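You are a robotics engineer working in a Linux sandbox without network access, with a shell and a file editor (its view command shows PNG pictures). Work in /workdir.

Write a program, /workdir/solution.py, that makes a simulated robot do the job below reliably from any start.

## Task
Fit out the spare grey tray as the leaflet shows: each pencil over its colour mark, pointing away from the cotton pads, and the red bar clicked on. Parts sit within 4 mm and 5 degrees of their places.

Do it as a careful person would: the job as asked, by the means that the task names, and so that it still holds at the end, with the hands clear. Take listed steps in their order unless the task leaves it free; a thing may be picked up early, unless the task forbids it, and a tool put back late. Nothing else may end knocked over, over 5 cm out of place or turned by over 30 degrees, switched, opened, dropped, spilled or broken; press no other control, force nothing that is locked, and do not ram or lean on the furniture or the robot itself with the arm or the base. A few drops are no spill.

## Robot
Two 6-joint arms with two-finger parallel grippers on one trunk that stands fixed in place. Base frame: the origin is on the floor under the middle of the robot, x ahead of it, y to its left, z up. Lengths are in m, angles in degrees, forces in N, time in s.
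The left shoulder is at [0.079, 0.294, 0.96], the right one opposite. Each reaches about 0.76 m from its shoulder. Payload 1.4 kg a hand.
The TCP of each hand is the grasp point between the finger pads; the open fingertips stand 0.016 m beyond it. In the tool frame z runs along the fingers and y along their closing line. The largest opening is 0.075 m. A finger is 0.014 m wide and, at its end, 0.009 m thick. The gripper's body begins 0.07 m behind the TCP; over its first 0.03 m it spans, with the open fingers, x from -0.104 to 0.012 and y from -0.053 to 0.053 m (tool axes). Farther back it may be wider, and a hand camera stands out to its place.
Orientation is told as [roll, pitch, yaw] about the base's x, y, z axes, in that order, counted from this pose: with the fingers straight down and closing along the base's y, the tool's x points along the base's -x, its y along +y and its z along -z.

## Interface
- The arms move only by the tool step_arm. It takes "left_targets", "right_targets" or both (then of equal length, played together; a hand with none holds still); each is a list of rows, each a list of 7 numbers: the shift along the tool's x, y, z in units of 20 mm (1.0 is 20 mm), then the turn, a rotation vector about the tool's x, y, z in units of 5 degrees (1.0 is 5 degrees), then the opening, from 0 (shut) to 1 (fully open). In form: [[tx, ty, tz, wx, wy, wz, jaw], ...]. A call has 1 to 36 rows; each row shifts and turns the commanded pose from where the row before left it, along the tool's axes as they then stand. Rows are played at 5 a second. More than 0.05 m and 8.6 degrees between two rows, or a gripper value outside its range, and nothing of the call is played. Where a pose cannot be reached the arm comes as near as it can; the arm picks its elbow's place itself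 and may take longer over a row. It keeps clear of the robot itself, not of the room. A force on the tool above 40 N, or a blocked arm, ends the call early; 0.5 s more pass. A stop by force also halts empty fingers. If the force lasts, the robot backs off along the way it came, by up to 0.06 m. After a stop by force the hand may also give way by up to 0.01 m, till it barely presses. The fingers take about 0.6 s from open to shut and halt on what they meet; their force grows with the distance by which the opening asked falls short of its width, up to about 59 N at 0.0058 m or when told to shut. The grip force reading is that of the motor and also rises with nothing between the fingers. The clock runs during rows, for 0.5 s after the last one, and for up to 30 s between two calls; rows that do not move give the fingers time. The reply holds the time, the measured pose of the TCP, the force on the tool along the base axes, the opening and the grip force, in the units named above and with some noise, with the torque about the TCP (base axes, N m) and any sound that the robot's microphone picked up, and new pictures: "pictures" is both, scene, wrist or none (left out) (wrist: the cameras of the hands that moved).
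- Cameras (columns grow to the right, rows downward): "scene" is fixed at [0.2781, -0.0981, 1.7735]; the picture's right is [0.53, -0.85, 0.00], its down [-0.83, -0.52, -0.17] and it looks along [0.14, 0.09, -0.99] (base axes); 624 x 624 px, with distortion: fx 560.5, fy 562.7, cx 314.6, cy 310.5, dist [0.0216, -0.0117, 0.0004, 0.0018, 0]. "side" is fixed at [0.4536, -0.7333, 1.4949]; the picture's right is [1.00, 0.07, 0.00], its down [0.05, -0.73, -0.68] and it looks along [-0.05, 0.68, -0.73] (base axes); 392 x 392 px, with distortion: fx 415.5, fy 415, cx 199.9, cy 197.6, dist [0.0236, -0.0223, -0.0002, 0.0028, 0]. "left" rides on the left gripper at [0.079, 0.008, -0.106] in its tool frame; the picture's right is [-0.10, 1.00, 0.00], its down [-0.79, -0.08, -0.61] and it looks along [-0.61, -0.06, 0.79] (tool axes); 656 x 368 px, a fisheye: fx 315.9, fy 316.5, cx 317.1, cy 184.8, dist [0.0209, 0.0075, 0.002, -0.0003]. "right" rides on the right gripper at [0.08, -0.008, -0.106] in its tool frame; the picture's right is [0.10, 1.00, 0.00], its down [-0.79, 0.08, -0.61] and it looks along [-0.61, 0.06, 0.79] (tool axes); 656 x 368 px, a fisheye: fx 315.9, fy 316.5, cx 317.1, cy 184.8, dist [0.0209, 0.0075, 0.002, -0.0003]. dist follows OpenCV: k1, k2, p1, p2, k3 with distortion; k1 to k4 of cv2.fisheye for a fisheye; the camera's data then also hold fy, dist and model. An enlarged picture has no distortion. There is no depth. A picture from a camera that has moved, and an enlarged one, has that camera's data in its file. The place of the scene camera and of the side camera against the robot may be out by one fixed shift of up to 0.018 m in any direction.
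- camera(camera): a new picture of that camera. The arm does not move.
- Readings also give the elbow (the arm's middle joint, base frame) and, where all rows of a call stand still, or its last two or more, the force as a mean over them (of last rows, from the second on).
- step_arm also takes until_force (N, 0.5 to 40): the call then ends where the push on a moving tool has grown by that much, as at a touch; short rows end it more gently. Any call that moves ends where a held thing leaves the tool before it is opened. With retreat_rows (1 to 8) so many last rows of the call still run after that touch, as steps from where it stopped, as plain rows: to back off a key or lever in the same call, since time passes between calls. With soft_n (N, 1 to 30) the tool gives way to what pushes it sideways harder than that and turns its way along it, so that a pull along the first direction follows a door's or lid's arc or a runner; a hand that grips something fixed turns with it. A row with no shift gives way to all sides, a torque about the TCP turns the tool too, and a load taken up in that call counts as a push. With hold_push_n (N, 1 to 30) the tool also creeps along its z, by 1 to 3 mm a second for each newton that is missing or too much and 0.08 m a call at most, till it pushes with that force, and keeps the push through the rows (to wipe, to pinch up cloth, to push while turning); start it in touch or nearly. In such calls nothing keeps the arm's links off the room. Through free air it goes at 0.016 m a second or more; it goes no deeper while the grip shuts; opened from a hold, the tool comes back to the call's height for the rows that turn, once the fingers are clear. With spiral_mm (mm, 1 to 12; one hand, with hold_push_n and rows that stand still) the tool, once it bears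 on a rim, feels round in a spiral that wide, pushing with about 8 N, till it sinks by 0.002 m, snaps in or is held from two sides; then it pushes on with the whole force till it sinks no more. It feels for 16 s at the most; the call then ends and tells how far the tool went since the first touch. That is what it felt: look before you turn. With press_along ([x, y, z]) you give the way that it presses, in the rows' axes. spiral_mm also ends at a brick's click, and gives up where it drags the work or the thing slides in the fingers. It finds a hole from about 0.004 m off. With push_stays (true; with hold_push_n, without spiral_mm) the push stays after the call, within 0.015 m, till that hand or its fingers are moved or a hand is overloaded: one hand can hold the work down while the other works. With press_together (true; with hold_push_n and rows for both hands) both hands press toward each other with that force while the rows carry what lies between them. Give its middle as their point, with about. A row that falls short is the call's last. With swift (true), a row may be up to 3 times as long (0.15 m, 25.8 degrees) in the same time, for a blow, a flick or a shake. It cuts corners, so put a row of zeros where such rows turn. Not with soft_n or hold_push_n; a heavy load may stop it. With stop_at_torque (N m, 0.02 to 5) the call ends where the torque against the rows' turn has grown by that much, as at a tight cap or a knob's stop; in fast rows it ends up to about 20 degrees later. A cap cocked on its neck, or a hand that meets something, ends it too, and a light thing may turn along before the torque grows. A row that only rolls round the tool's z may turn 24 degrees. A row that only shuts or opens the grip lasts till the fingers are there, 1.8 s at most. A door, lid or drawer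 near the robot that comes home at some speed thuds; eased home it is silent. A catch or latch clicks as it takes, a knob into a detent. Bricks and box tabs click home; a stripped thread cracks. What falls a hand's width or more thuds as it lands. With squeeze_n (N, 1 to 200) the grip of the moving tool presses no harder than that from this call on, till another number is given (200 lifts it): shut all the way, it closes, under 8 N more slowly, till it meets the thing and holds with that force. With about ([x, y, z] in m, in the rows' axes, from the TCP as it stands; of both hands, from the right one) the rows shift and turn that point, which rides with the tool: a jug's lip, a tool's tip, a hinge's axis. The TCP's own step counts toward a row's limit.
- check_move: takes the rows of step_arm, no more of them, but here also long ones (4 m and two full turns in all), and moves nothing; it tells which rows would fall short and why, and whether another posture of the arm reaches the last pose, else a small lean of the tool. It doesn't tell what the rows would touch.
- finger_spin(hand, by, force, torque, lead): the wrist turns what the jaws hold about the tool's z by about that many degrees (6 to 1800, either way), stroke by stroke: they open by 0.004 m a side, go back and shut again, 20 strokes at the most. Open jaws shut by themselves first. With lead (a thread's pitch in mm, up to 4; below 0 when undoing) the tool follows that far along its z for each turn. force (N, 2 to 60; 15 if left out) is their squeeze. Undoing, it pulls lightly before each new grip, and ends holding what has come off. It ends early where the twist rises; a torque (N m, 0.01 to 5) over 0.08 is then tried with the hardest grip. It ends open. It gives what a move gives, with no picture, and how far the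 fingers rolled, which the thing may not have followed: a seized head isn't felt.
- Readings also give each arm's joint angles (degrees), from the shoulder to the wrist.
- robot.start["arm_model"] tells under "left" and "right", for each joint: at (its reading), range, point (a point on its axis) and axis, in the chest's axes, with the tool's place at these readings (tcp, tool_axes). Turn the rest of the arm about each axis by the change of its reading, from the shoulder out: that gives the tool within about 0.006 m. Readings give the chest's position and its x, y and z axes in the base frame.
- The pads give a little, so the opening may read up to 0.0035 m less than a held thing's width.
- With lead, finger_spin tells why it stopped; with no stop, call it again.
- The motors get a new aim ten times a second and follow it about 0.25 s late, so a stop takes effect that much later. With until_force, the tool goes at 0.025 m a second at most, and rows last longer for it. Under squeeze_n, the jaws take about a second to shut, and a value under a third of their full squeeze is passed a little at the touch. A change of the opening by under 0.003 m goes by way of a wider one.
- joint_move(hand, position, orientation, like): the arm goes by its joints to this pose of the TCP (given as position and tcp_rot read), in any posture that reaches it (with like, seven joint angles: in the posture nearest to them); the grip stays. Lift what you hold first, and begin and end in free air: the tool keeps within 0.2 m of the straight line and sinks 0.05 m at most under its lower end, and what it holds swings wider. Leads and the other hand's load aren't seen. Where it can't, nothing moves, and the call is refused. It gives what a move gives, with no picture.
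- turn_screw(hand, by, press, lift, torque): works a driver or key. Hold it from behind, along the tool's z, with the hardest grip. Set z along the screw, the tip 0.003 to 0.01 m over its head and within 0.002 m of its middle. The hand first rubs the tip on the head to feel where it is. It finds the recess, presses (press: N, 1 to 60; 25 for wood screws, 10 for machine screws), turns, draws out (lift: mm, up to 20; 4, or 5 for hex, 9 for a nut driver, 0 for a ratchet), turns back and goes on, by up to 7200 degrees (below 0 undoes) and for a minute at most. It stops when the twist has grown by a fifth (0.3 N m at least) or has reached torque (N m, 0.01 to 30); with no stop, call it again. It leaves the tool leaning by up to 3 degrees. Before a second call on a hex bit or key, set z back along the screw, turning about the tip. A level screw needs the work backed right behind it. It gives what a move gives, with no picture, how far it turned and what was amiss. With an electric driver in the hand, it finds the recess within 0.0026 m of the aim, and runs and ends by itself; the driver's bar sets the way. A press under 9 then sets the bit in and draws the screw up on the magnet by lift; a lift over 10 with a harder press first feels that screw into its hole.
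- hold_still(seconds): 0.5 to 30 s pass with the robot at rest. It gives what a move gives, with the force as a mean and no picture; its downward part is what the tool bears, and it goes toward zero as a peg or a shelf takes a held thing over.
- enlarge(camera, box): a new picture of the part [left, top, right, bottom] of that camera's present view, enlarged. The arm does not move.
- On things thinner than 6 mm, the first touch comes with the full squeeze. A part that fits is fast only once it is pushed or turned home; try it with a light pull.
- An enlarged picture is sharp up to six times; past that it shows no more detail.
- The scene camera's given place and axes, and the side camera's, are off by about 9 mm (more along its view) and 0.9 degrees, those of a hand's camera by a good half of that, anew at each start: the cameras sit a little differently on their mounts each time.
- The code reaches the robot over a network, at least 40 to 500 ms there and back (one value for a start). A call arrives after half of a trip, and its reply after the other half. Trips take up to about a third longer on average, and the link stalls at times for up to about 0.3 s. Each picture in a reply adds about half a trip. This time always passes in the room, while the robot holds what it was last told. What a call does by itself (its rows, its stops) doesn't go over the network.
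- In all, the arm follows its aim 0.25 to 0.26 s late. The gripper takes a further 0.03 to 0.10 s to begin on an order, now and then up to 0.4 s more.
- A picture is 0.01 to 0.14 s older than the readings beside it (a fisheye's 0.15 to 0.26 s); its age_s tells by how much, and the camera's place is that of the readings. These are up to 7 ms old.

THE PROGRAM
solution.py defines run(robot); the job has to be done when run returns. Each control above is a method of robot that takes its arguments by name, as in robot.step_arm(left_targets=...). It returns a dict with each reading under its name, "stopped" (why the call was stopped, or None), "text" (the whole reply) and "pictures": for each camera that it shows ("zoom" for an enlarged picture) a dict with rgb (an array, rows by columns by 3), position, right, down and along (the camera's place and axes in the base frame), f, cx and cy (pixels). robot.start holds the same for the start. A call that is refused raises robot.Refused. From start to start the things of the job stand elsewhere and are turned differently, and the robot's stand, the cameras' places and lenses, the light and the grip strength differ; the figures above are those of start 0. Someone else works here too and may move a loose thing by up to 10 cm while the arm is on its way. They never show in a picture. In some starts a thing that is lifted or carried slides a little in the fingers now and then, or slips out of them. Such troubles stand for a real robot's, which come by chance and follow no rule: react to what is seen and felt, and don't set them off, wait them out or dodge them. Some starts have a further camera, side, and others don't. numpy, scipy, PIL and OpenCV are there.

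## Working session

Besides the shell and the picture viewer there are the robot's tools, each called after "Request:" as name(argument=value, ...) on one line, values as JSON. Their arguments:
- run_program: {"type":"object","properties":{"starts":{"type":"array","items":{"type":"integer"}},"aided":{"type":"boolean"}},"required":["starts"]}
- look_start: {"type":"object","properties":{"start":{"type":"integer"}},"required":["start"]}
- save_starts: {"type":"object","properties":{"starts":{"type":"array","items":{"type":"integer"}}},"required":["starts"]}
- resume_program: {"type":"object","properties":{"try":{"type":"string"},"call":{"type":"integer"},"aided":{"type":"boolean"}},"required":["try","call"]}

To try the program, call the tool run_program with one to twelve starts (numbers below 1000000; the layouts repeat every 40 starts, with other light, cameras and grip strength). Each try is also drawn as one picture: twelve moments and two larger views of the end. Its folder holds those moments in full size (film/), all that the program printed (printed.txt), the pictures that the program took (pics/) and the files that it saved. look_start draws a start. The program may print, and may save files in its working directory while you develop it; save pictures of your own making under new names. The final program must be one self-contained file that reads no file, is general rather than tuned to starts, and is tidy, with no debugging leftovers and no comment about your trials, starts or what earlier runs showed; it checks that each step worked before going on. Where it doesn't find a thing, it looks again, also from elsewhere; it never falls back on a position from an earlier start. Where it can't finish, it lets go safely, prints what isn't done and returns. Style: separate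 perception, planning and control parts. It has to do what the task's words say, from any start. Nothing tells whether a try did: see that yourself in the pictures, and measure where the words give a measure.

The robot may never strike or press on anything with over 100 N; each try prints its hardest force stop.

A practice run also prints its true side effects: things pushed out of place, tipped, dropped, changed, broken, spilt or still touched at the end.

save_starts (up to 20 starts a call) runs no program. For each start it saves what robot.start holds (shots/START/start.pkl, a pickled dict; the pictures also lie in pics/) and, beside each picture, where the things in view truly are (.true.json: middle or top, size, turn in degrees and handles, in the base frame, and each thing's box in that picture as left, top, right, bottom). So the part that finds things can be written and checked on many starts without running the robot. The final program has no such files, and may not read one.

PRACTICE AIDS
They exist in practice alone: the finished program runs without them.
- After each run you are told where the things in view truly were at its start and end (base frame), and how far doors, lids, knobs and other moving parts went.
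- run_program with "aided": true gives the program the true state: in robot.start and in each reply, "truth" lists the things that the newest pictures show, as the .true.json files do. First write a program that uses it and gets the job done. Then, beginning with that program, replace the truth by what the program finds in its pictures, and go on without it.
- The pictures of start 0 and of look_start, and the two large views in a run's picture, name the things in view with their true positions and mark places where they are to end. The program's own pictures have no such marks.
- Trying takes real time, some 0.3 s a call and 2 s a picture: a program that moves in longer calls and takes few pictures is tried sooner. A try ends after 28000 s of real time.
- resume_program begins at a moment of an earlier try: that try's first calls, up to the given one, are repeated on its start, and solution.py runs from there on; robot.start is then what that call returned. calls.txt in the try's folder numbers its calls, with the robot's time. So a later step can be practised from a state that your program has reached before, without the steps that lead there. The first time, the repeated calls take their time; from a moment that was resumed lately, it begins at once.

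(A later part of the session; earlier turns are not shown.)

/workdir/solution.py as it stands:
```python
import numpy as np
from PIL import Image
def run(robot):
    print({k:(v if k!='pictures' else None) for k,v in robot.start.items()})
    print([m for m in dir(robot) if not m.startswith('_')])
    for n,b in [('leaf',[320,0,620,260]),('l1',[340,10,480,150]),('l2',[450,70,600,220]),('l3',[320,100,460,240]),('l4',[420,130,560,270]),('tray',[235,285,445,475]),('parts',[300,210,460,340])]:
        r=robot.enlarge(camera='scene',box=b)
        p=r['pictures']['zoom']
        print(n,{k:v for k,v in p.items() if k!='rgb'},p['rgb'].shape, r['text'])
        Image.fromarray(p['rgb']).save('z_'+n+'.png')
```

```bash
cd /workdir; mkdir -p v; cat > m.py <<'E'
import pickle,json,numpy as np
from PIL import Image
ims=[]
for s in range(20):
    d=pickle.load(open(f'shots/{s}/start.pkl','rb'))
    t=json.load(open(f'shots/{s}/pics/000_scene.true.json'))['things']
    print(s,list(d['pictures']),d['pictures']['scene']['position'],d['pictures']['scene']['rgb'].shape,d['left_position'],d['right_position'],d['chest position'])
    print('   ',' | '.join(f"{x['name'].replace(' studio pencil','')[:12]} {x['centre']} {x['yaw']:.0f} t{x['tilt']}" for x in t if 'studio' not in x['name'] or 'carm' in x['name']))
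    ims.append(d['pictures']['scene']['rgb'])
for k in range(2):
    a=ims[k*6:(k+1)*6]
    Image.fromarray(np.vstack([np.hstack(a[:3]),np.hstack(a[3:])])).save(f'v/m{k}.png')
E
python3 m.py
```

```text
0 ['scene', 'right', 'left', 'side'] [ 0.2781 -0.0981  1.7735] (624, 624, 3) [0.3421, 0.1999, 0.9656] [0.2805, -0.4399, 0.9651] [0.0, -0.0001, 0.9598]
    tray divider [0.531, 0.025, 0.761] -90 t0 | pencil rest [0.559, -0.342, 0.757] -174 t0 | pencil rest [0.585, -0.123, 0.757] -85 t0 | carmine [0.422, 0.18, 0.767] -90 t0 | banded cotto [0.299, -0.408, 0.76] 48 t8 | pink block e [0.576, -0.173, 0.755] -52 t0 | green block  [0.452, -0.388, 0.755] -61 t0 | clip bar [0.603, -0.073, 0.757] 96 t2 | pencil proje [0.441, -0.06, 0.754] -90 t0
1 ['scene', 'right', 'left', 'side'] [ 0.2731 -0.1773  1.7614] (624, 624, 3) [0.3516, 0.2264, 0.9645] [0.2825, -0.4314, 0.9626] [0.0001, -0.0001, 0.9601]
    tray divider [0.581, 0.075, 0.761] -90 t0 | pencil rest [0.582, 0.042, 0.757] 99 t0 | pencil rest [0.605, -0.027, 0.757] 76 t0 | carmine [0.472, 0.23, 0.767] -90 t0 | banded cotto [0.393, -0.393, 0.752] 160 t0 | pink block e [0.482, -0.319, 0.755] -71 t0 | green block  [0.496, -0.394, 0.747] 8 t0 | clip bar [0.657, -0.197, 0.757] 45 t3 | pencil proje [0.491, -0.01, 0.754] -90 t0
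2 ['scene', 'right', 'left', 'side'] [ 0.0297 -0.196   1.7375] (624, 624, 3) [0.3073, 0.1281, 0.966] [0.2988, -0.1495, 0.994] [-0.0002, -0.0001, 0.96]
    tray divider [0.431, 0.025, 0.761] -90 t0 | pencil rest [0.53, -0.014, 0.743] 167 t90 | pencil rest [0.496, -0.258, 0.757] 63 t0 | carmine [0.322, 0.18, 0.767] -90 t0 | banded cotto [0.438, -0.375, 0.76] 9 t0 | pink block e [0.275, -0.448, 0.747] -162 t0 | green block  [0.29, -0.29, 0.755] -133 t0 | clip bar [0.425, -0.131, 0.759] 82 t0 | spare grey t [0.256, -0.095, 0.763] -90 t0
3 ['scene', 'right', 'left', 'side'] [ 0.2398 -0.0078  1.7922] (624, 624, 3) [0.2571, 0.2981, 1.0027] [0.3087, -0.3682, 0.9624] [-0.0, -0.0001, 0.9601]
    tray divider [0.481, 0.175, 0.761] -90 t0 | pencil rest [0.582, 0.109, 0.755] -117 t6 | pencil rest [0.481, 0.045, 0.757] -90 t0 | carmine [0.372, 0.33, 0.767] -90 t0 | banded cotto [0.476, -0.129, 0.76] -127 t0 | pink block e [0.317, -0.268, 0.752] 50 t10 | green block  [0.44, -0.304, 0.747] 20 t0 | clip bar [0.557, -0.02, 0.757] -99 t2 | spare grey t [0.306, 0.055, 0.763] -90 t0
4 ['scene', 'right', 'left', 'side'] [0.2417 0.0169 1.7868] (624, 624, 3) [0.247, 0.3641, 1.028] [0.3159, -0.3486, 0.9636] [0.0001, -0.0002, 0.9599]
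    tray divider [0.481, 0.175, 0.761] -90 t0 | pencil rest [0.459, -0.106, 0.757] 105 t0 | pencil rest [0.601, 0.167, 0.749] -169 t0 | carmine [0.372, 0.33, 0.767] -90 t0 | banded cotto [0.353, -0.261, 0.758] -7 t13 | pink block e [0.55, 0.1, 0.755] -172 t0 | green block  [0.462, -0.239, 0.755] 40 t0 | clip bar [0.569, -0.042, 0.756] 9 t3 | pencil proje [0.391, 0.09, 0.754] -90 t0
5 ['scene', 'right', 'left', 'side'] [ 0.2722 -0.1086  1.807 ] (624, 624, 3) [0.2543, 0.4762, 1.0245] [0.3057, -0.1302, 0.9654] [-0.0, -0.0, 0.96]
    tray divider [0.531, 0.025, 0.761] -90 t0 | pencil rest [0.663, 0.092, 0.743] 43 t90 | pencil rest [0.537, -0.136, 0.757] 95 t0 | carmine [0.422, 0.18, 0.767] -90 t0 | banded cotto [0.301, -0.355, 0.76] 51 t0 | pink block e [0.465, -0.316, 0.755] -158 t0 | green block  [0.451, -0.408, 0.753] -98 t22 | clip bar [0.591, -0.21, 0.757] -59 t2 | spare grey t [0.356, -0.095, 0.763] -90 t0
6 ['scene', 'right', 'left', 'side'] [ 0.1997 -0.1545  1.8523] (624, 624, 3) [0.2559, 0.474, 0.9636] [0.3063, -0.1225, 0.9658] [0.0001, -0.0, 0.9599]
    tray divider [0.481, 0.025, 0.761] -90 t0 | pencil rest [0.586, 0.179, 0.754] 146 t7 | pencil rest [0.459, -0.155, 0.757] -90 t0 | carmine [0.372, 0.18, 0.767] -90 t0 | banded cotto [0.504, -0.232, 0.76] -12 t0 | pink block e [0.474, -0.373, 0.755] 13 t0 | green block  [0.387, -0.306, 0.755] 41 t0 | clip bar [0.21, -0.403, 0.756] -10 t3 | spare grey t [0.306, -0.095, 0.763] -90 t0
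7 ['scene', 'right', 'left', 'side'] [-0.0031 -0.4945  2.0463] (624, 624, 3) [0.2591, 0.0903, 1.002] [0.3051, -0.1326, 1.0067] [0.0001, 0.0, 0.9599]
    tray divider [0.431, -0.025, 0.761] -90 t0 | pencil rest [0.495, -0.174, 0.757] 102 t0 | pencil rest [0.355, -0.375, 0.757] -42 t0 | carmine [0.322, 0.13, 0.767] -90 t0 | banded cotto [0.198, -0.424, 0.76] 73 t0 | pink block e [0.451, -0.342, 0.755] -171 t0 | green block  [0.358, -0.506, 0.747] -81 t0 | clip bar [0.442, -0.285, 0.758] 87 t1 | spare grey t [0.256, -0.145, 0.763] -90 t0
8 ['scene', 'right', 'left', 'side'] [ 0.1492 -0.0493  1.776 ] (624, 624, 3) [0.3455, 0.3042, 0.9644] [0.3029, -0.3909, 0.962] [-0.0, -0.0, 0.96]
    tray divider [0.431, 0.125, 0.761] -90 t0 | pencil rest [0.546, 0.046, 0.749] -161 t0 | pencil rest [0.492, -0.168, 0.757] 8 t0 | carmine [0.322, 0.28, 0.767] -90 t0 | banded cotto [0.195, -0.308, 0.759] -91 t8 | pink block e [0.268, -0.347, 0.747] -74 t0 | green block  [0.446, -0.115, 0.755] -22 t0 | clip bar [0.416, -0.28, 0.757] -21 t2 | pencil proje [0.341, 0.04, 0.754] -90 t0
9 ['scene', 'right', 'left', 'side'] [ 0.2516 -0.2137  1.7258] (624, 624, 3) [0.2983, 0.2606, 0.9629] [0.2718, -0.0338, 0.9653] [-0.0, -0.0001, 0.9599]
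    tray divider [0.531, 0.125, 0.761] -90 t0 | pencil rest [0.648, 0.185, 0.749] 15 t0 | pencil rest [0.55, 0.075, 0.757] 91 t0 | carmine [0.422, 0.28, 0.767] -90 t0 | banded cotto [0.372, -0.209, 0.76] 168 t0 | pink block e [0.513, -0.159, 0.755] 90 t0 | green block  [0.266, -0.244, 0.754] -128 t14 | clip bar [0.497, -0.258, 0.758] -10 t1 | spare grey t [0.356, 0.005, 0.763] -90 t0
10 ['scene', 'right', 'left', 'side'] [0.1386 0.2487 2.1471] (624, 624, 3) [0.2433, 0.4894, 0.9866] [0.3174, -0.1, 0.9658] [0.0, 0.0001, 0.9599]
    tray divider [0.581, 0.075, 0.761] -90 t0 | pencil rest [0.574, -0.168, 0.757] 75 t0 | pencil rest [0.587, -0.263, 0.757] -31 t0 | carmine [0.472, 0.23, 0.767] -90 t0 | banded cotto [0.346, -0.288, 0.76] -145 t0 | pink block e [0.501, -0.389, 0.747] 110 t0 | green block  [0.417, -0.416, 0.747] 84 t0 | clip bar [0.694, -0.038, 0.751] -169 t0 | spare grey t [0.406, -0.045, 0.763] -90 t0
11 ['scene', 'right', 'left', 'side'] [0.1685 0.1768 1.813 ] (624, 624, 3) [0.1972, 0.5192, 0.9659] [0.3032, -0.3893, 0.9608] [-0.0001, -0.0, 0.9601]
    tray divider [0.581, 0.175, 0.761] -90 t0 | pencil rest [0.696, 0.136, 0.749] -4 t0 | pencil rest [0.559, 0.146, 0.757] -81 t0 | carmine [0.472, 0.33, 0.767] -90 t0 | banded cotto [0.353, -0.246, 0.76] 107 t0 | pink block e [0.496, -0.242, 0.755] -178 t0 | green block  [0.565, -0.135, 0.755] 23 t0 | clip bar [0.616, -0.104, 0.759] -180 t0
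12 ['scene', 'right', 'left', 'side'] [ 0.2276 -0.0655  1.7613] (624, 624, 3) [0.3293, 0.2806, 1.0061] [0.2924, -0.4146, 0.9622] [0.0, 0.0001, 0.96]
    tray divider [0.531, 0.075, 0.761] -90 t0 | pencil rest [0.627, -0.02, 0.755] -87 t6 | pencil rest [0.479, -0.084, 0.757] 12 t0 | carmine [0.422, 0.23, 0.767] -90 t0 | banded cotto [0.559, -0.247, 0.76] -105 t0 | pink block e [0.623, -0.114, 0.753] -155 t14 | green block  [0.544, -0.132, 0.755] 164 t0 | clip bar [0.483, -0.265, 0.759] 2 t0 | pencil proje [0.441, -0.01, 0.754] -90 t0
13 ['scene', 'right', 'left', 'side'] [ 0.2095 -0.1679  1.7617] (624, 624, 3) [0.295, 0.156, 1.008] [0.3112, -0.1236, 0.9911] [0.0001, 0.0001, 0.96]
    tray divider [0.481, 0.025, 0.761] -90 t0 | pencil rest [0.599, -0.016, 0.749] -6 t0 | pencil rest [0.194, -0.058, 0.749] -177 t0 | carmine [0.372, 0.18, 0.767] -90 t0 | banded cotto [0.461, -0.339, 0.76] 153 t0 | pink block e [0.426, -0.237, 0.755] 57 t0 | green block  [0.524, -0.169, 0.755] -140 t0 | clip bar [0.567, -0.23, 0.756] 98 t4 | spare grey t [0.306, -0.095, 0.763] -90 t0
14 ['scene', 'right', 'left', 'side'] [ 0.0499 -0.0858  1.7541] (624, 624, 3) [0.3223, 0.2316, 1.0233] [0.2936, -0.4074, 0.9601] [-0.0, -0.0001, 0.9599]
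    tray divider [0.431, 0.075, 0.761] -90 t0 | pencil rest [0.45, 0.033, 0.757] 80 t0 | pencil rest [0.406, -0.152, 0.757] -17 t0 | carmine [0.322, 0.23, 0.767] -90 t0 | banded cotto [0.299, -0.389, 0.757] -37 t5 | pink block e [0.288, -0.242, 0.755] -14 t0 | green block  [0.305, -0.306, 0.755] -84 t0 | clip bar [0.541, -0.153, 0.747] -1 t90 | pencil proje [0.341, -0.01, 0.754] -90 t0
15 ['scene', 'right', 'left', 'side'] [ 0.3001 -0.1294  1.833 ] (624, 624, 3) [0.2593, 0.4634, 0.9642] [0.2666, -0.4602, 0.964] [-0.0, -0.0, 0.96]
    tray divider [0.581, 0.025, 0.761] -90 t0 | pencil rest [0.686, -0.069, 0.755] 105 t5 | pencil rest [0.519, -0.116, 0.757] 158 t0 | carmine [0.472, 0.18, 0.767] -90 t0 | banded cotto [0.358, -0.31, 0.76] -139 t0 | pink block e [0.522, -0.45, 0.747] -4 t0 | green block  [0.612, -0.2, 0.755] -159 t0 | clip bar [0.592, -0.305, 0.758] -88 t1 | spare grey t [0.406, -0.095, 0.763] -90 t0
16 ['scene', 'right', 'left', 'side'] [ 0.123  -0.1181  1.7443] (624, 624, 3) [0.3498, 0.3405, 0.9649] [0.2979, -0.4014, 0.9621] [-0.0002, 0.0001, 0.96]
    tray divider [0.581, 0.125, 0.761] -90 t0 | pencil rest [0.605, -0.194, 0.757] -139 t0 | pencil rest [0.683, 0.247, 0.749] -9 t0 | carmine [0.472, 0.28, 0.767] -90 t0 | banded cotto [0.346, -0.322, 0.758] 70 t6 | pink block e [0.354, -0.21, 0.755] -168 t0 | green block  [0.434, -0.313, 0.753] 48 t12 | clip bar [0.529, 0.011, 0.759] -158 t0 | pencil proje [0.491, 0.04, 0.754] -90 t0
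17 ['scene', 'right', 'left', 'side'] [ 0.1469 -0.2694  1.7659] (624, 624, 3) [0.3013, 0.1373, 1.0019] [0.2619, -0.0724, 0.9951] [0.0, 0.0001, 0.96]
    tray divider [0.481, 0.025, 0.761] -90 t0 | pencil rest [0.442, -0.181, 0.757] 179 t0 | pencil rest [0.391, -0.319, 0.757] 84 t0 | carmine [0.372, 0.18, 0.767] -90 t0 | banded cotto [0.285, -0.438, 0.757] -113 t5 | pink block e [0.366, -0.416, 0.753] 28 t10 | green block  [0.491, -0.241, 0.755] -171 t0 | clip bar [0.569, -0.187, 0.751] 180 t0 | spare grey t [0.306, -0.095, 0.763] -90 t0
18 ['scene', 'right', 'left', 'side'] [0.2126 0.1669 1.8179] (624, 624, 3) [0.2398, 0.4865, 1.0244] [0.2817, -0.4375, 0.9895] [0.0, -0.0, 0.9598]
    tray divider [0.531, 0.075, 0.761] -90 t0 | pencil rest [0.624, 0.013, 0.756] -57 t7 | pencil rest [0.567, -0.075, 0.757] 95 t0 | carmine [0.422, 0.23, 0.767] -90 t0 | banded cotto [0.311, -0.245, 0.76] -169 t0 | pink block e [0.539, -0.404, 0.747] -170 t0 | green block  [0.543, -0.123, 0.755] -104 t0 | clip bar [0.556, -0.258, 0.759] 136 t0
19 ['scene', 'right', 'left', 'side'] [ 0.0634 -0.3648  2.0758] (624, 624, 3) [0.3105, 0.1219, 0.9658] [0.2652, -0.4575, 0.9629] [-0.0, 0.0002, 0.9602]
    tray divider [0.481, 0.025, 0.761] -90 t0 | pencil rest [0.506, -0.304, 0.757] 158 t0 | pencil rest [0.481, -0.105, 0.757] -90 t0 | carmine [0.372, 0.18, 0.767] -90 t0 | banded cotto [0.505, -0.437, 0.752] 171 t0 | pink block e [0.267, -0.445, 0.747] -10 t0 | green block  [0.478, -0.167, 0.755] 45 t0 | clip bar [0.474, -0.067, 0.759] 86 t0 | pencil proje [0.391, -0.06, 0.754] -90 t0
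```

View /workdir/v/m0.png

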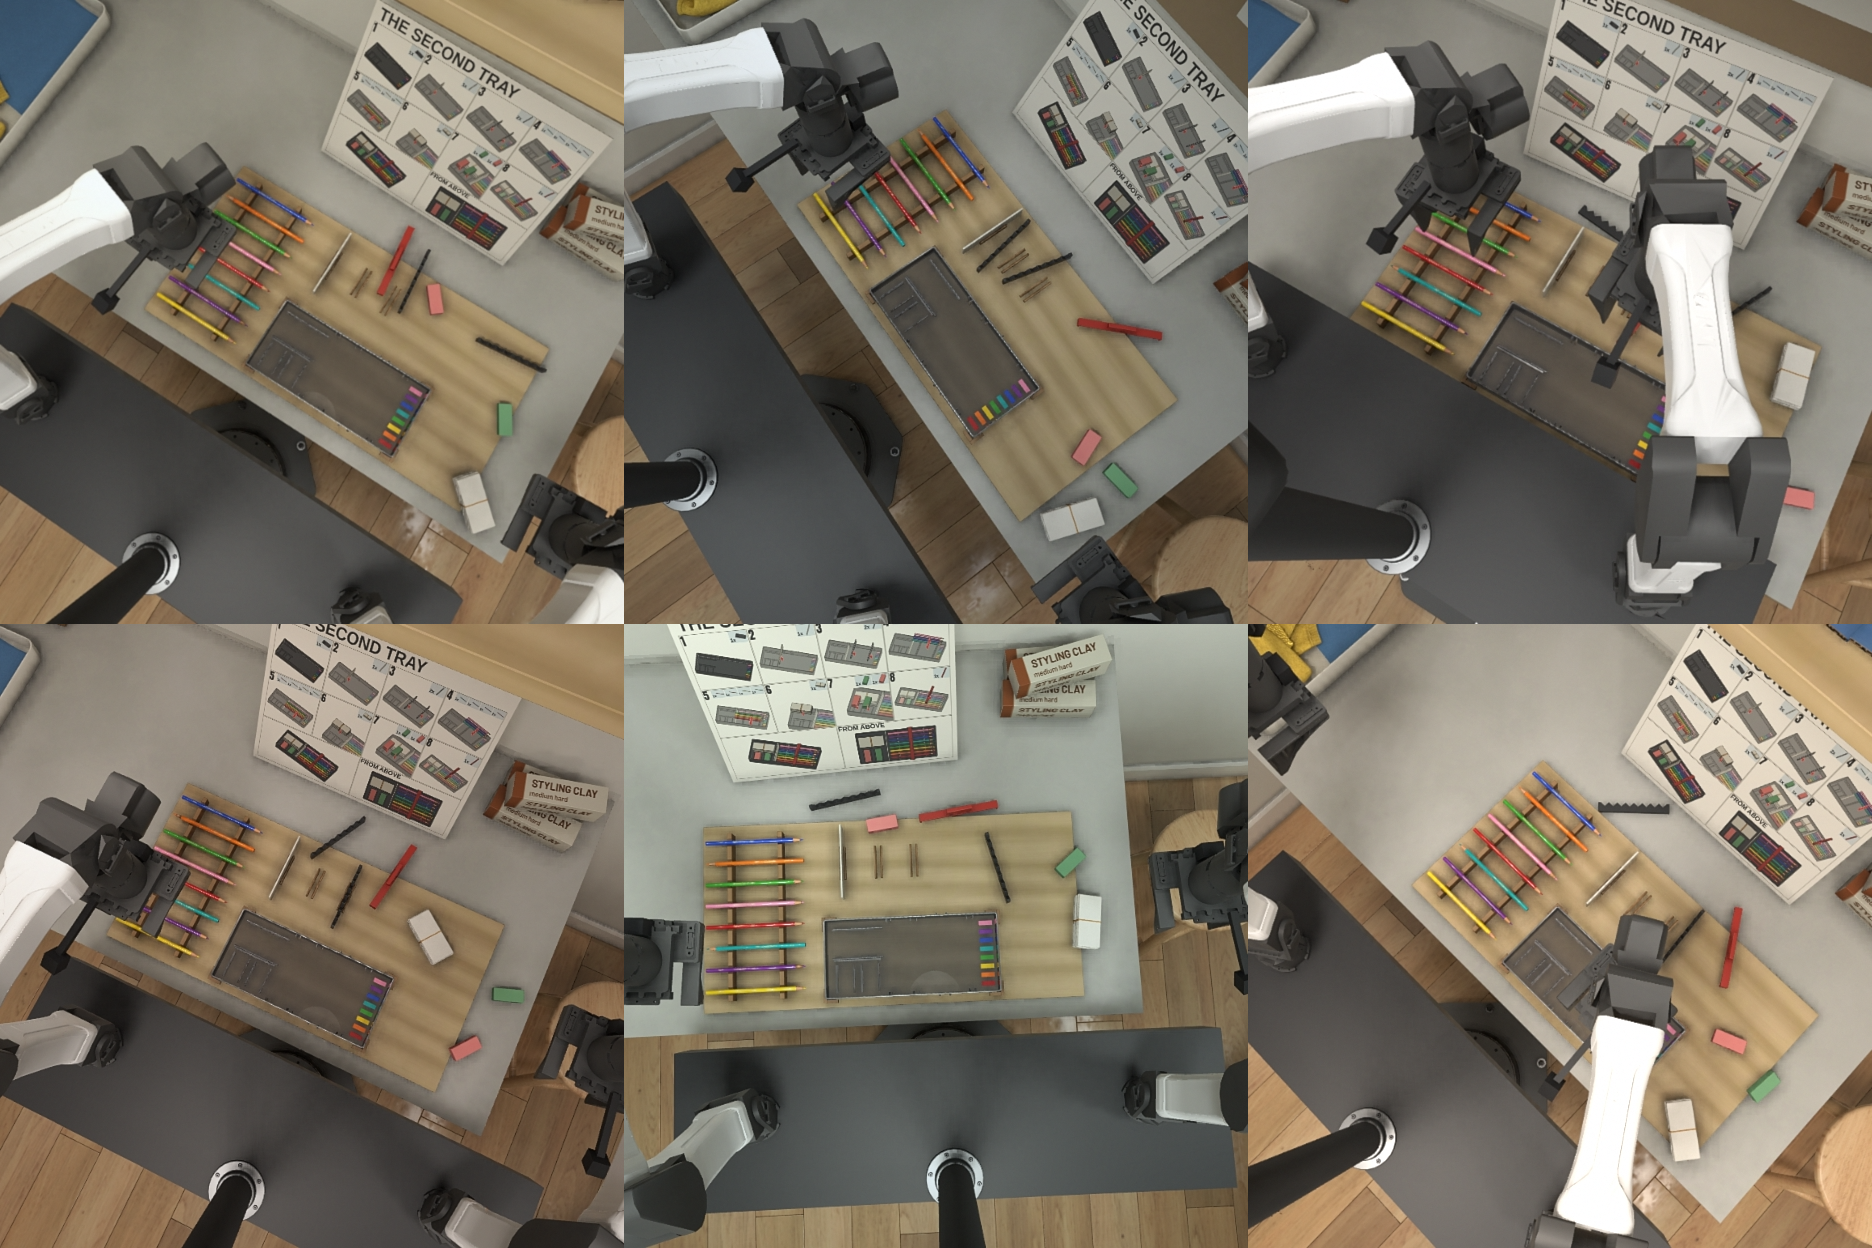

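View /workdir/v/m1.png

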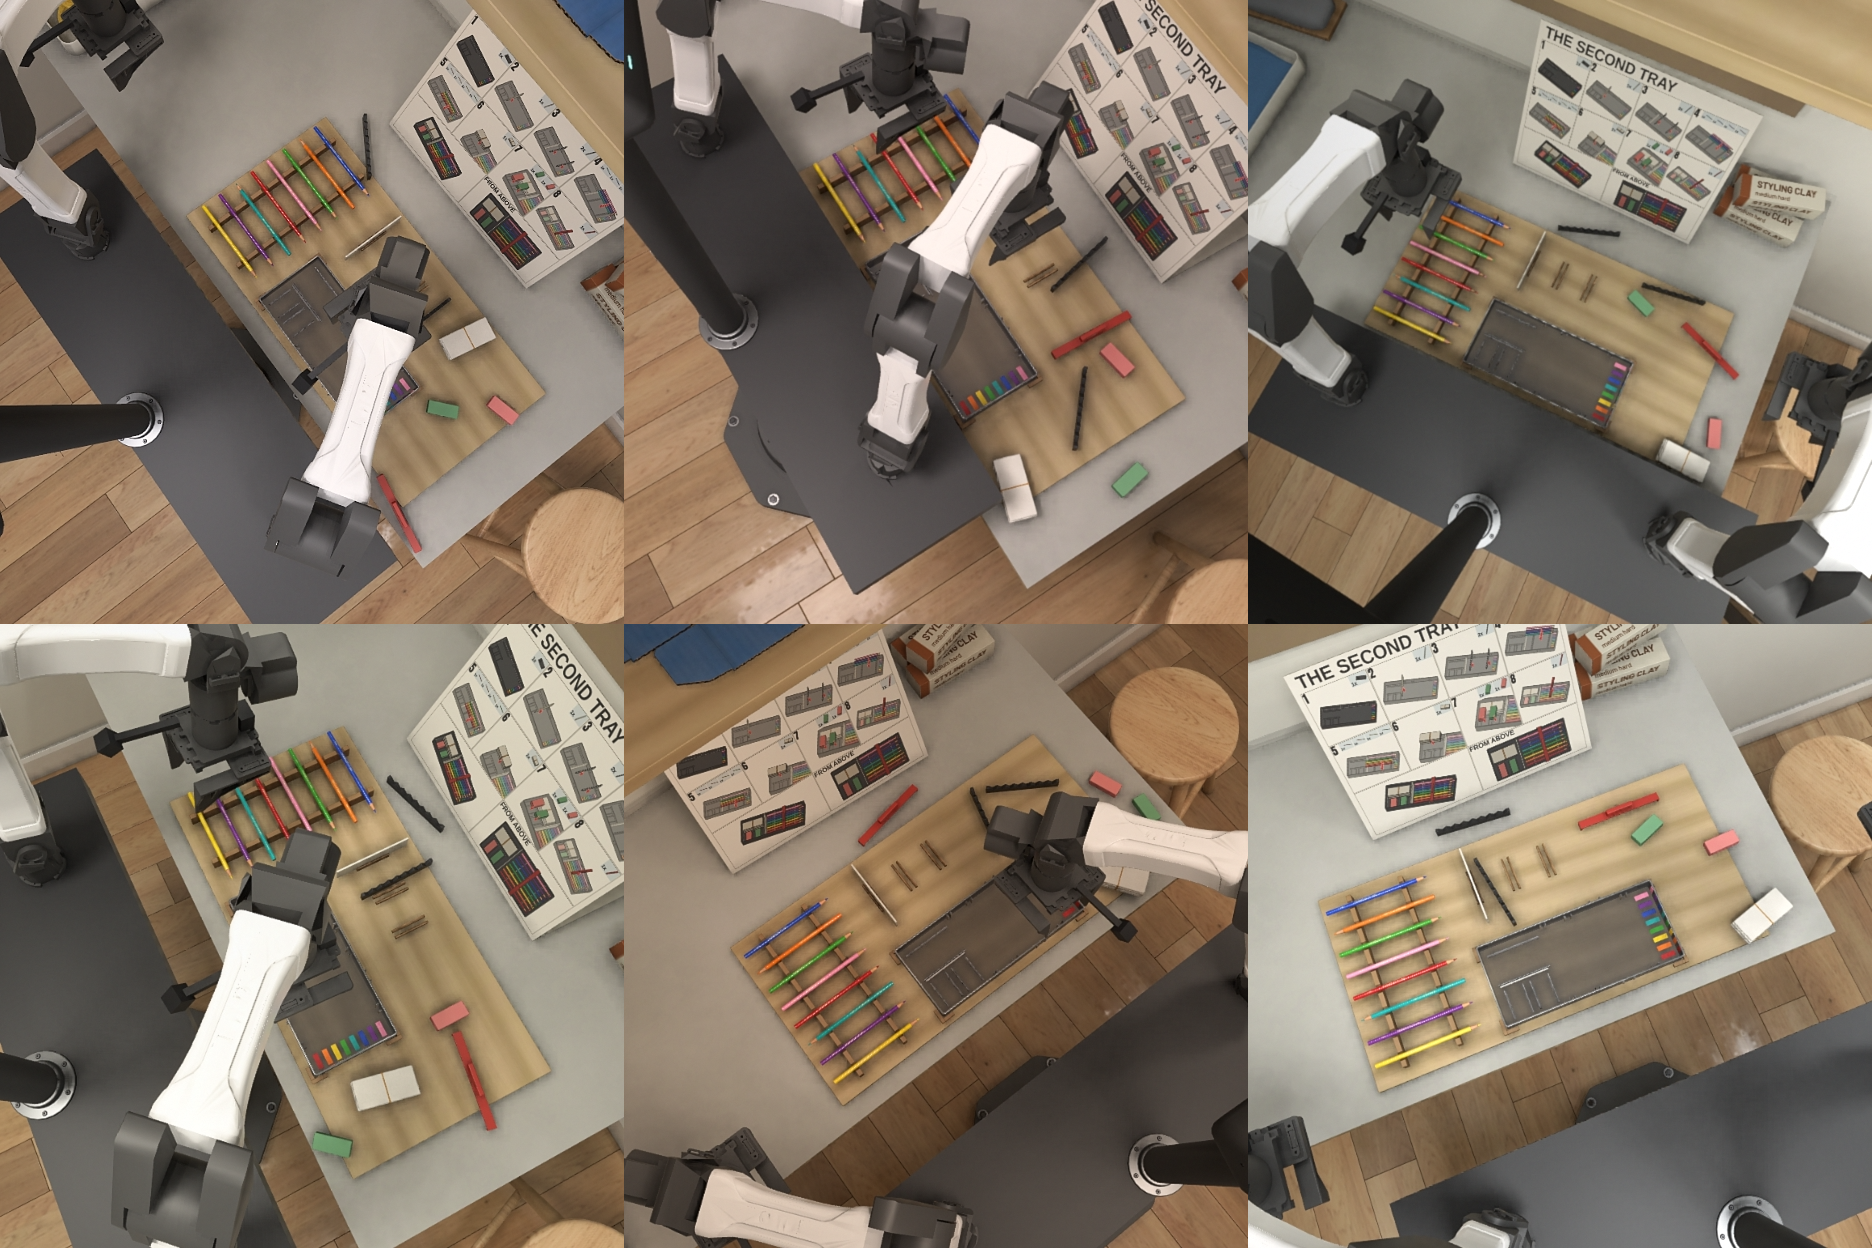

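```bash
cd /workdir; python3 - <<'E'
import json
for s in [2,3,5,42,43]:
  for c in ['scene']:
    t=json.load(open(f'shots/{s}/pics/000_{c}.true.json'))
    print(s,[ (x['name'][:12],x['centre'],x['yaw']) for x in t['things']][:30] if s in (2,42) else '')
    for x in t['things']:
        if 'spare' in x['name']: print(x)
for s in range(20):
    t=json.load(open(f'shots/{s}/pics/000_scene.true.json'))
    p=sorted([(x['centre'][0],x['name'][:4],int(x['yaw'])) for x in t['things'] if 'studio' in x['name']])
    print(s,[(n,y) for _,n,y in p])
E
which gcc g++ cc; python3 -c "import cv2,scipy,numpy,PIL;print(cv2.__version__,scipy.__version__,numpy.__version__,PIL.__version__)"; python3 -c "import torch" ; python3 -c "import mujoco"; python3 -c "import matplotlib"; python3 -c "import sklearn"; df -h /workdir
```

```text
2 [('tray divider', [0.431, 0.025, 0.761], -90.0), ('pencil rest', [0.53, -0.014, 0.743], 167.0), ('pencil rest', [0.496, -0.258, 0.757], 63.0), ('carmine stud', [0.322, 0.18, 0.767], -90.0), ('tangerine st', [0.436, 0.18, 0.767], 90.0), ('lemon studio', [0.208, 0.18, 0.767], -90.0), ('leaf studio ', [0.398, 0.18, 0.767], -90.0), ('turquoise st', [0.284, 0.18, 0.767], 90.0), ('cobalt studi', [0.474, 0.18, 0.767], -90.0), ('plum studio ', [0.246, 0.18, 0.767], -90.0), ('blush studio', [0.36, 0.18, 0.767], -90.0), ('banded cotto', [0.438, -0.375, 0.76], 9.0), ('pink block e', [0.275, -0.448, 0.747], -162.0), ('green block ', [0.29, -0.29, 0.755], -133.0), ('clip bar', [0.425, -0.131, 0.759], 82.0), ('spare grey t', [0.256, -0.095, 0.763], -90.0)]
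{'name': 'spare grey tray', 'centre': [0.256, -0.095, 0.763], 'size': [0.308, 0.146, 0.03], 'yaw': -90.0, 'tilt': 0, 'foot_top_z': [0.748, 0.778], 'box': [218, 302, 418, 477]}
3 
{'name': 'spare grey tray', 'centre': [0.306, 0.055, 0.763], 'size': [0.308, 0.146, 0.03], 'yaw': -90.0, 'tilt': 0, 'foot_top_z': [0.748, 0.778], 'box': [211, 285, 395, 424]}
5 
{'name': 'spare grey tray', 'centre': [0.356, -0.095, 0.763], 'size': [0.308, 0.146, 0.03], 'yaw': -90.0, 'tilt': 0, 'foot_top_z': [0.748, 0.778], 'box': [254, 282, 438, 443]}
42 [('tray divider', [0.431, 0.025, 0.761], -90.0), ('pencil rest', [0.53, -0.013, 0.743], 167.0), ('pencil rest', [0.496, -0.258, 0.757], 63.0), ('carmine stud', [0.322, 0.18, 0.767], -90.0), ('tangerine st', [0.436, 0.18, 0.767], 90.0), ('lemon studio', [0.208, 0.18, 0.767], -90.0), ('leaf studio ', [0.398, 0.18, 0.767], -90.0), ('turquoise st', [0.284, 0.18, 0.767], 90.0), ('cobalt studi', [0.474, 0.18, 0.767], -90.0), ('plum studio ', [0.246, 0.18, 0.767], -90.0), ('blush studio', [0.36, 0.18, 0.767], -90.0), ('banded cotto', [0.438, -0.375, 0.76], 9.0), ('pink block e', [0.275, -0.448, 0.747], -162.0), ('green block ', [0.29, -0.29, 0.755], -133.0), ('clip bar', [0.425, -0.131, 0.759], 82.0), ('spare grey t', [0.256, -0.095, 0.763], -90.0)]
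{'name': 'spare grey tray', 'centre': [0.256, -0.095, 0.763], 'size': [0.308, 0.146, 0.03], 'yaw': -90.0, 'tilt': 0, 'foot_top_z': [0.748, 0.778], 'box': [222, 223, 354, 411]}
43 
0 [('lemo', -90), ('plum', -90), ('turq', 90), ('carm', -90), ('blus', -90), ('leaf', -90), ('tang', 90), ('coba', -90)]
1 [('lemo', -90), ('plum', -90), ('turq', 90), ('carm', -90), ('blus', -90), ('leaf', -90), ('tang', 90), ('coba', -90)]
2 [('lemo', -90), ('plum', -90), ('turq', 90), ('carm', -90), ('blus', -90), ('leaf', -90), ('tang', 90), ('coba', -90)]
3 [('lemo', -90), ('plum', -90), ('turq', 90), ('carm', -90), ('blus', -90), ('leaf', -90), ('tang', 90), ('coba', -90)]
4 [('lemo', -90), ('plum', -90), ('turq', 90), ('carm', -90), ('blus', -90), ('leaf', -90), ('tang', 90), ('coba', -90)]
5 [('lemo', -90), ('plum', -90), ('turq', 90), ('carm', -90), ('blus', -90), ('leaf', -90), ('tang', 90), ('coba', -90)]
6 [('lemo', -90), ('plum', -90), ('turq', 90), ('carm', -90), ('blus', -90), ('leaf', -90), ('tang', 90), ('coba', -90)]
7 [('lemo', -90), ('plum', -90), ('turq', 90), ('carm', -90), ('blus', -90), ('leaf', -90), ('tang', 90), ('coba', -90)]
8 [('lemo', -90), ('plum', -90), ('turq', 90), ('carm', -90), ('blus', -90), ('leaf', -90), ('tang', 90), ('coba', -90)]
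9 [('lemo', -90), ('plum', -90), ('turq', 90), ('carm', -90), ('blus', -90), ('leaf', -90), ('tang', 90), ('coba', -90)]
10 [('lemo', -90), ('plum', -90), ('turq', 90), ('carm', -90), ('blus', -90), ('leaf', -90), ('tang', 90), ('coba', -90)]
11 [('lemo', -90), ('plum', -90), ('turq', 90), ('carm', -90), ('blus', -90), ('leaf', -90), ('tang', 90), ('coba', -90)]
12 [('lemo', -90), ('plum', -90), ('turq', 90), ('carm', -90), ('blus', -90), ('leaf', -90), ('tang', 90), ('coba', -90)]
13 [('lemo', -90), ('plum', -90), ('turq', 90), ('carm', -90), ('blus', -90), ('leaf', -90), ('tang', 90), ('coba', -90)]
14 [('lemo', -90), ('plum', -90), ('turq', 90), ('carm', -90), ('blus', -90), ('leaf', -90), ('tang', 90), ('coba', -90)]
15 [('lemo', -90), ('plum', -90), ('turq', 90), ('carm', -90), ('blus', -90), ('leaf', -90), ('tang', 90), ('coba', -90)]
16 [('lemo', -90), ('plum', -90), ('turq', 90), ('carm', -90), ('blus', -90), ('leaf', -90), ('tang', 90), ('coba', -90)]
17 [('lemo', -90), ('plum', -90), ('turq', 90), ('carm', -90), ('blus', -90), ('leaf', -90), ('tang', 90), ('coba', -90)]
18 [('lemo', -90), ('plum', -90), ('turq', 90), ('carm', -90), ('blus', -90), ('leaf', -90), ('tang', 90), ('coba', -90)]
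19 [('lemo', -90), ('plum', -90), ('turq', 90), ('carm', -90), ('blus', -90), ('leaf', -90), ('tang', 90), ('coba', -90)]
4.12.0 1.16.1 2.3.5 12.3.0
Filesystem      Size  Used Avail Use% Mounted on
/dev/vda        252G  1.6G   80G   2% /which: no gcc in (/usr/local/sbin:/usr/local/bin:/usr/sbin:/usr/bin:/sbin:/bin)
which: no g++ in (/usr/local/sbin:/usr/local/bin:/usr/sbin:/usr/bin:/sbin:/bin)
which: no cc in (/usr/local/sbin:/usr/local/bin:/usr/sbin:/usr/bin:/sbin:/bin)
Traceback (most recent call last):
  File "<string>", line 1, in <module>
    import torch
ModuleNotFoundError: No module named 'torch'
Traceback (most recent call last):
  File "<string>", line 1, in <module>
    import matplotlib
ModuleNotFoundError: No module named 'matplotlib'
Traceback (most recent call last):
  File "<string>", line 1, in <module>
    import sklearn
ModuleNotFoundError: No module named 'sklearn'
```

```bash
cd /workdir; mkdir -p dev; cat > dev/base0.py <<'E'
import numpy as np, pickle, time
from scipy.spatial.transform import Rotation as Rot
R0=np.diag([-1.,1,-1])
def rpy(r): return Rot.from_euler('xyz',r,degrees=True).as_matrix()@R0
class X:
    def __init__(s,robot):
        s.r=robot; s.last=robot.start; s.log=[]
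        s.cmd={h:(np.array(s.last[h+'_position']),rpy(s.last[h+'_tcp_rot'])) for h in('left','right')}
        s.jaw={'left':1.,'right':1.}
    def pose(s,h): return np.array(s.last[h+'_position']),rpy(s.last[h+'_tcp_rot'])
    def rows(s,h,p,R,step=.025,ang=7,n=None):
        p0,Q0=s.cmd[h]; w=Rot.from_matrix(Q0.T@R).as_rotvec()
        n=n or int(max(1,np.ceil(np.linalg.norm(p-p0)/step),np.ceil(np.degrees(np.linalg.norm(w))/ang)))
        rows=[]
        for i in range(n):
            Q=Q0@Rot.from_rotvec(w*i/n).as_matrix()
            rows.append([*(Q.T@(p-p0)/n/.02),*(np.degrees(w)/n/5),s.jaw[h]])
        return [[float(v) for v in r] for r in rows]
    def go(s,h,p,r,pics='none',hold=0,tag='',step=.025,n=None,**k):
        p=np.array(p,float);R=rpy(r) if np.size(r)==3 else r
        rows=s.rows(h,p,R,step=step,n=n)+[[0,0,0,0,0,0,s.jaw[h]]]*hold
        t=time.time()
        while rows:
            s.last=s.r.step_arm(**{h+'_targets':rows[:36]},pictures=pics if len(rows)<=36 else 'none',**k); rows=rows[36:]
        s.cmd[h]=(p,R)
        q,Q=s.pose(h)
        print(tag,h,'cmd',p.round(4),'err mm',((q-p)*1e3).round(1),'deg',np.degrees(Rot.from_matrix(Q@R.T).as_rotvec()).round(1),'F',s.last[h+'_wrist_force'],'op',s.last[h+'_opening'],s.last['stopped'],'t',s.last['time_s'],'real %.1f'%(time.time()-t))
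        s.log.append((tag,h,p,R,s.last))
        return s.last
    def zoom(s,c,box,tag=''):
        t=time.time()
        r=s.r.enlarge(camera=c,box=box); s.log.append((tag,c,box,None,r)); print('zoom',tag,'real %.1f'%(time.time()-t),r['text'],r['pictures']['zoom']['rgb'].shape); return r
    def cam(s,c,tag=''):
        t=time.time()
        r=s.r.camera(camera=c); s.log.append((tag,c,None,None,r)); print('cam',tag,'real %.1f'%(time.time()-t)); return r
    def save(s): pickle.dump((s.r.start,s.log),open('log.pkl','wb'))
E
cat dev/base0.py > solution.py; cat >> solution.py <<'E'
def run(robot):
    x=X(robot)
    try:
        x.go('left',[.30,.42,.98],[0,0,0])
        for b in ([235,290,339,394],[300,300,404,404],[290,370,394,474],[350,360,454,464],[140,160,330,350],[300,210,404,314]):
            x.zoom('scene',b,'sc')
        x.go('right',[.356,-.2,.92],[0,0,0],'wrist',2,'a')
        x.go('right',[.356,-.12,.86],[0,0,0],'wrist',2,'b')
        x.go('right',[.356,-.12,.81],[0,0,0],'wrist',2,'c')
        x.zoom('right',[164,0,492,184],'c1')
        x.zoom('right',[246,0,410,92],'c2')
        x.jaw['right']=0.04
        x.go('right',[.356,-.12,.81],[0,0,0],'wrist',4,'d')
        x.zoom('right',[246,100,410,192],'d1')
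        for k in range(6):
            x.go('right',[.356,-.12+.001*(k+1),.81],[0,0,0],tag='y+')
        for k in range(6):
            x.go('right',[.356,-.114-.001*(k+1),.81],[0,0,0],tag='y-')
        for k in range(6):
            x.go('right',[.356+.001*(k+1),-.12,.81],[0,0,0],tag='x+')
        for k in range(6):
            x.go('right',[.362-.001*(k+1),-.12,.81],[0,0,0],tag='x-')
        for k in range(6):
            x.go('right',[.356,-.12,.81+.001*(k+1)],[0,0,0],tag='z+')
        for k in range(6):
            x.go('right',[.356,-.12,.816-.001*(k+1)],[0,0,0],tag='z-')
        for k in range(6):
            x.go('right',[.356,-.12,.81],[0,0,.5*(k+1)],tag='w+')
        for k in range(6):
            x.go('right',[.356,-.12,.81],[0,0,3-.5*(k+1)],tag='w-')
        x.jaw['right']=1
        x.go('right',[.356,-.02,.81],[0,0,0],'wrist',2,'e')
        x.go('right',[.356,-.2,.81],[0,0,0],'wrist',2,'f')
        x.go('right',[.356,-.15,.82],[0,0,90],'wrist',2,'g')
        x.go('right',[.42,-.15,.82],[0,0,90],'wrist',2,'h')
        x.go('right',[.55,-.18,.83],[0,0,90],'wrist',2,'i')
        x.go('right',[.55,-.1,.83],[0,0,90],'wrist',2,'j')
        x.go('right',[.55,-.1,.83],[0,0,0],'wrist',2,'k')
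        x.go('right',[.3,-.1,.86],[0,0,0],'wrist',2,'l')
    finally: x.save()
E
```

```text
(no output)
```

Request:
run_program(starts=[0], aided=true)

```text
start 0: the program ran to its end; ended at 70 s after 70 calls; force stops 0; side effects: none; picture: runs/004_start0/film.png
truly, at the start (base frame, m): tray divider middle [0.531, 0.025, 0.761], turned -90.0 degrees; pencil rest middle [0.559, -0.342, 0.757], turned -174.0 degrees; pencil rest middle [0.585, -0.123, 0.757], turned -85.0 degrees; carmine studio pencil middle [0.422, 0.18, 0.767], turned -90.0 degrees; tangerine studio pencil middle [0.536, 0.18, 0.767], turned 90.0 degrees; lemon studio pencil middle [0.308, 0.18, 0.767], turned -90.0 degrees; leaf studio pencil middle [0.498, 0.18, 0.767], turned -90.0 degrees; turquoise studio pencil middle [0.384, 0.18, 0.767], turned 90.0 degrees; cobalt studio pencil middle [0.574, 0.18, 0.767], turned -90.0 degrees; plum studio pencil middle [0.346, 0.18, 0.767], turned -90.0 degrees; blush studio pencil middle [0.46, 0.18, 0.767], turned -90.0 degrees; banded cotton pad bundle middle [0.299, -0.408, 0.76], turned 48.0 degrees; pink block eraser middle [0.576, -0.173, 0.755], turned -52.0 degrees; green block eraser middle [0.452, -0.388, 0.755], turned -61.0 degrees; clip bar middle [0.603, -0.073, 0.757], turned 96.0 degrees; pencil project board middle [0.441, -0.06, 0.754], turned -90.0 degrees
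truly, at the end (base frame, m): tray divider middle [0.531, 0.025, 0.761], turned -90.0 degrees; pencil rest middle [0.559, -0.342, 0.757], turned -174.0 degrees; pencil rest middle [0.585, -0.123, 0.757], turned -85.0 degrees; carmine studio pencil middle [0.422, 0.18, 0.767], turned -90.0 degrees; tangerine studio pencil middle [0.536, 0.18, 0.767], turned 90.0 degrees; lemon studio pencil middle [0.308, 0.18, 0.767], turned -90.0 degrees; leaf studio pencil middle [0.498, 0.18, 0.767], turned -90.0 degrees; turquoise studio pencil middle [0.384, 0.18, 0.767], turned 90.0 degrees; cobalt studio pencil middle [0.574, 0.18, 0.767], turned -90.0 degrees; plum studio pencil middle [0.346, 0.18, 0.767], turned -90.0 degrees; blush studio pencil middle [0.46, 0.18, 0.767], turned -90.0 degrees; banded cotton pad bundle middle [0.299, -0.408, 0.76], turned 48.0 degrees; pink block eraser middle [0.576, -0.173, 0.755], turned -52.0 degrees; green block eraser middle [0.452, -0.388, 0.755], turned -61.0 degrees; clip bar middle [0.603, -0.073, 0.757], turned 96.0 degrees; sealed clay carton middle [0.821, -0.365, 0.762], turned -93.0 degrees
43.1 real 0.5
w+ right cmd [ 0.356 -0.12   0.81 ] err mm [-0.2 -0.6  0.1] deg [-0.   0.2 -0.5] F [-1.1, -0.5, 0.3] op 0.0029 None t 44.0 real 0.5
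w+ right cmd [ 0.356 -0.12   0.81 ] err mm [-0.6 -0.4  0.2] deg [-0.   0.2 -0.2] F [-0.1, -1.0, -0.7] op 0.0029 None t 44.8 real 0.5
w+ right cmd [ 0.356 -0.12   0.81 ] err mm [-0.4 -0.6  0.2] deg [-0.   0.2 -0.7] F [-1.2, 0.8, -1.2] op 0.0029 None t 45.6 real 0.5
w+ right cmd [ 0.356 -0.12   0.81 ] err mm [-0.4 -0.9  0.1] deg [-0.   0.2 -0.7] F [-1.4, -0.5, -0.5] op 0.0029 None t 46.4 real 0.5
w+ right cmd [ 0.356 -0.12   0.81 ] err mm [-0.5 -0.9  0.4] deg [-0.   0.2 -0.8] F [-0.7, -1.4, -0.7] op 0.0029 None t 47.2 real 0.4
w- right cmd [ 0.356 -0.12   0.81 ] err mm [-0.5 -0.9  0.2] deg [-0.   0.2 -0.3] F [-0.3, -1.1, 0.2] op 0.0029 None t 48.0 real 1.1
w- right cmd [ 0.356 -0.12   0.81 ] err mm [-0.3 -1.   0.1] deg [-0.   0.2  0.1] F [0.1, -0.7, 0.7] op 0.0029 None t 48.8 real 0.5
w- right cmd [ 0.356 -0.12   0.81 ] err mm [-0.3 -0.7  0.2] deg [-0.   0.2  0.2] F [-0.1, 0.4, 0.4] op 0.0029 None t 49.6 real 0.5
w- right cmd [ 0.356 -0.12   0.81 ] err mm [-0.3 -0.4  0.3] deg [-0.   0.2  0.6] F [1.5, 0.4, -0.6] op 0.0029 None t 50.5 real 0.5
w- right cmd [ 0.356 -0.12   0.81 ] err mm [-0.2 -0.2  0.2] deg [-0.   0.2  0.3] F [0.1, -0.2, -0.7] op 0.0029 None t 51.3 real 0.6
w- right cmd [ 0.356 -0.12   0.81 ] err mm [ 0.  -0.4  0.2] deg [-0.   0.2  0.6] F [-0.1, -0.5, 0.6] op 0.0029 None t 52.1 real 0.5
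e right cmd [ 0.356 -0.02   0.81 ] err mm [ 1.7 -1.9  2.5] deg [ 0.5 -0.2  0.3] F [-0.2, -1.8, 0.3] op 0.0748 None t 53.9 real 2.3
f right cmd [ 0.356 -0.2    0.81 ] err mm [-1.4  1.7 -3.1] deg [-0.4  0.8  0.1] F [1.2, 1.7, 0.1] op 0.0748 None t 56.5 real 2.7
g right cmd [ 0.356 -0.15   0.82 ] err mm [ 3.5  0.1 -3.4] deg [ 0.1 -0.  -0.7] F [1.5, 0.1, -0.3] op 0.0748 None t 60.3 real 3.1
h right cmd [ 0.42 -0.15  0.82] err mm [-1.3  1.1  2.4] deg [ 0.3 -0.5 -0.1] F [-2.7, 0.0, 0.0] op 0.0748 None t 62.0 real 1.8
i right cmd [ 0.55 -0.18  0.83] err mm [0.7 1.6 4.6] deg [-0.  -0.3 -0.1] F [1.1, 0.6, 0.5] op 0.0748 None t 64.3 real 2.5
j right cmd [ 0.55 -0.1   0.83] err mm [  2.8 -50.8  11.8] deg [ 0.5 -1.8  0.1] F [0.1, -0.6, 1.2] op 0.0748 None t 65.5 real 1.8
k right cmd [ 0.55 -0.1   0.83] err mm [ -3.4 -52.3   2. ] deg [-0.2 -0.2 86.8] F [0.3, 0.4, -0.2] op 0.0748 None t 66.3 real 1.6
l right cmd [ 0.3  -0.1   0.86] err mm [ 227.1 -298.1  -13.9] deg [ 0.6  1.  86.4] F [-0.5, 0.2, -1.1] op 0.0748 None t 69.5 real 2.8
```

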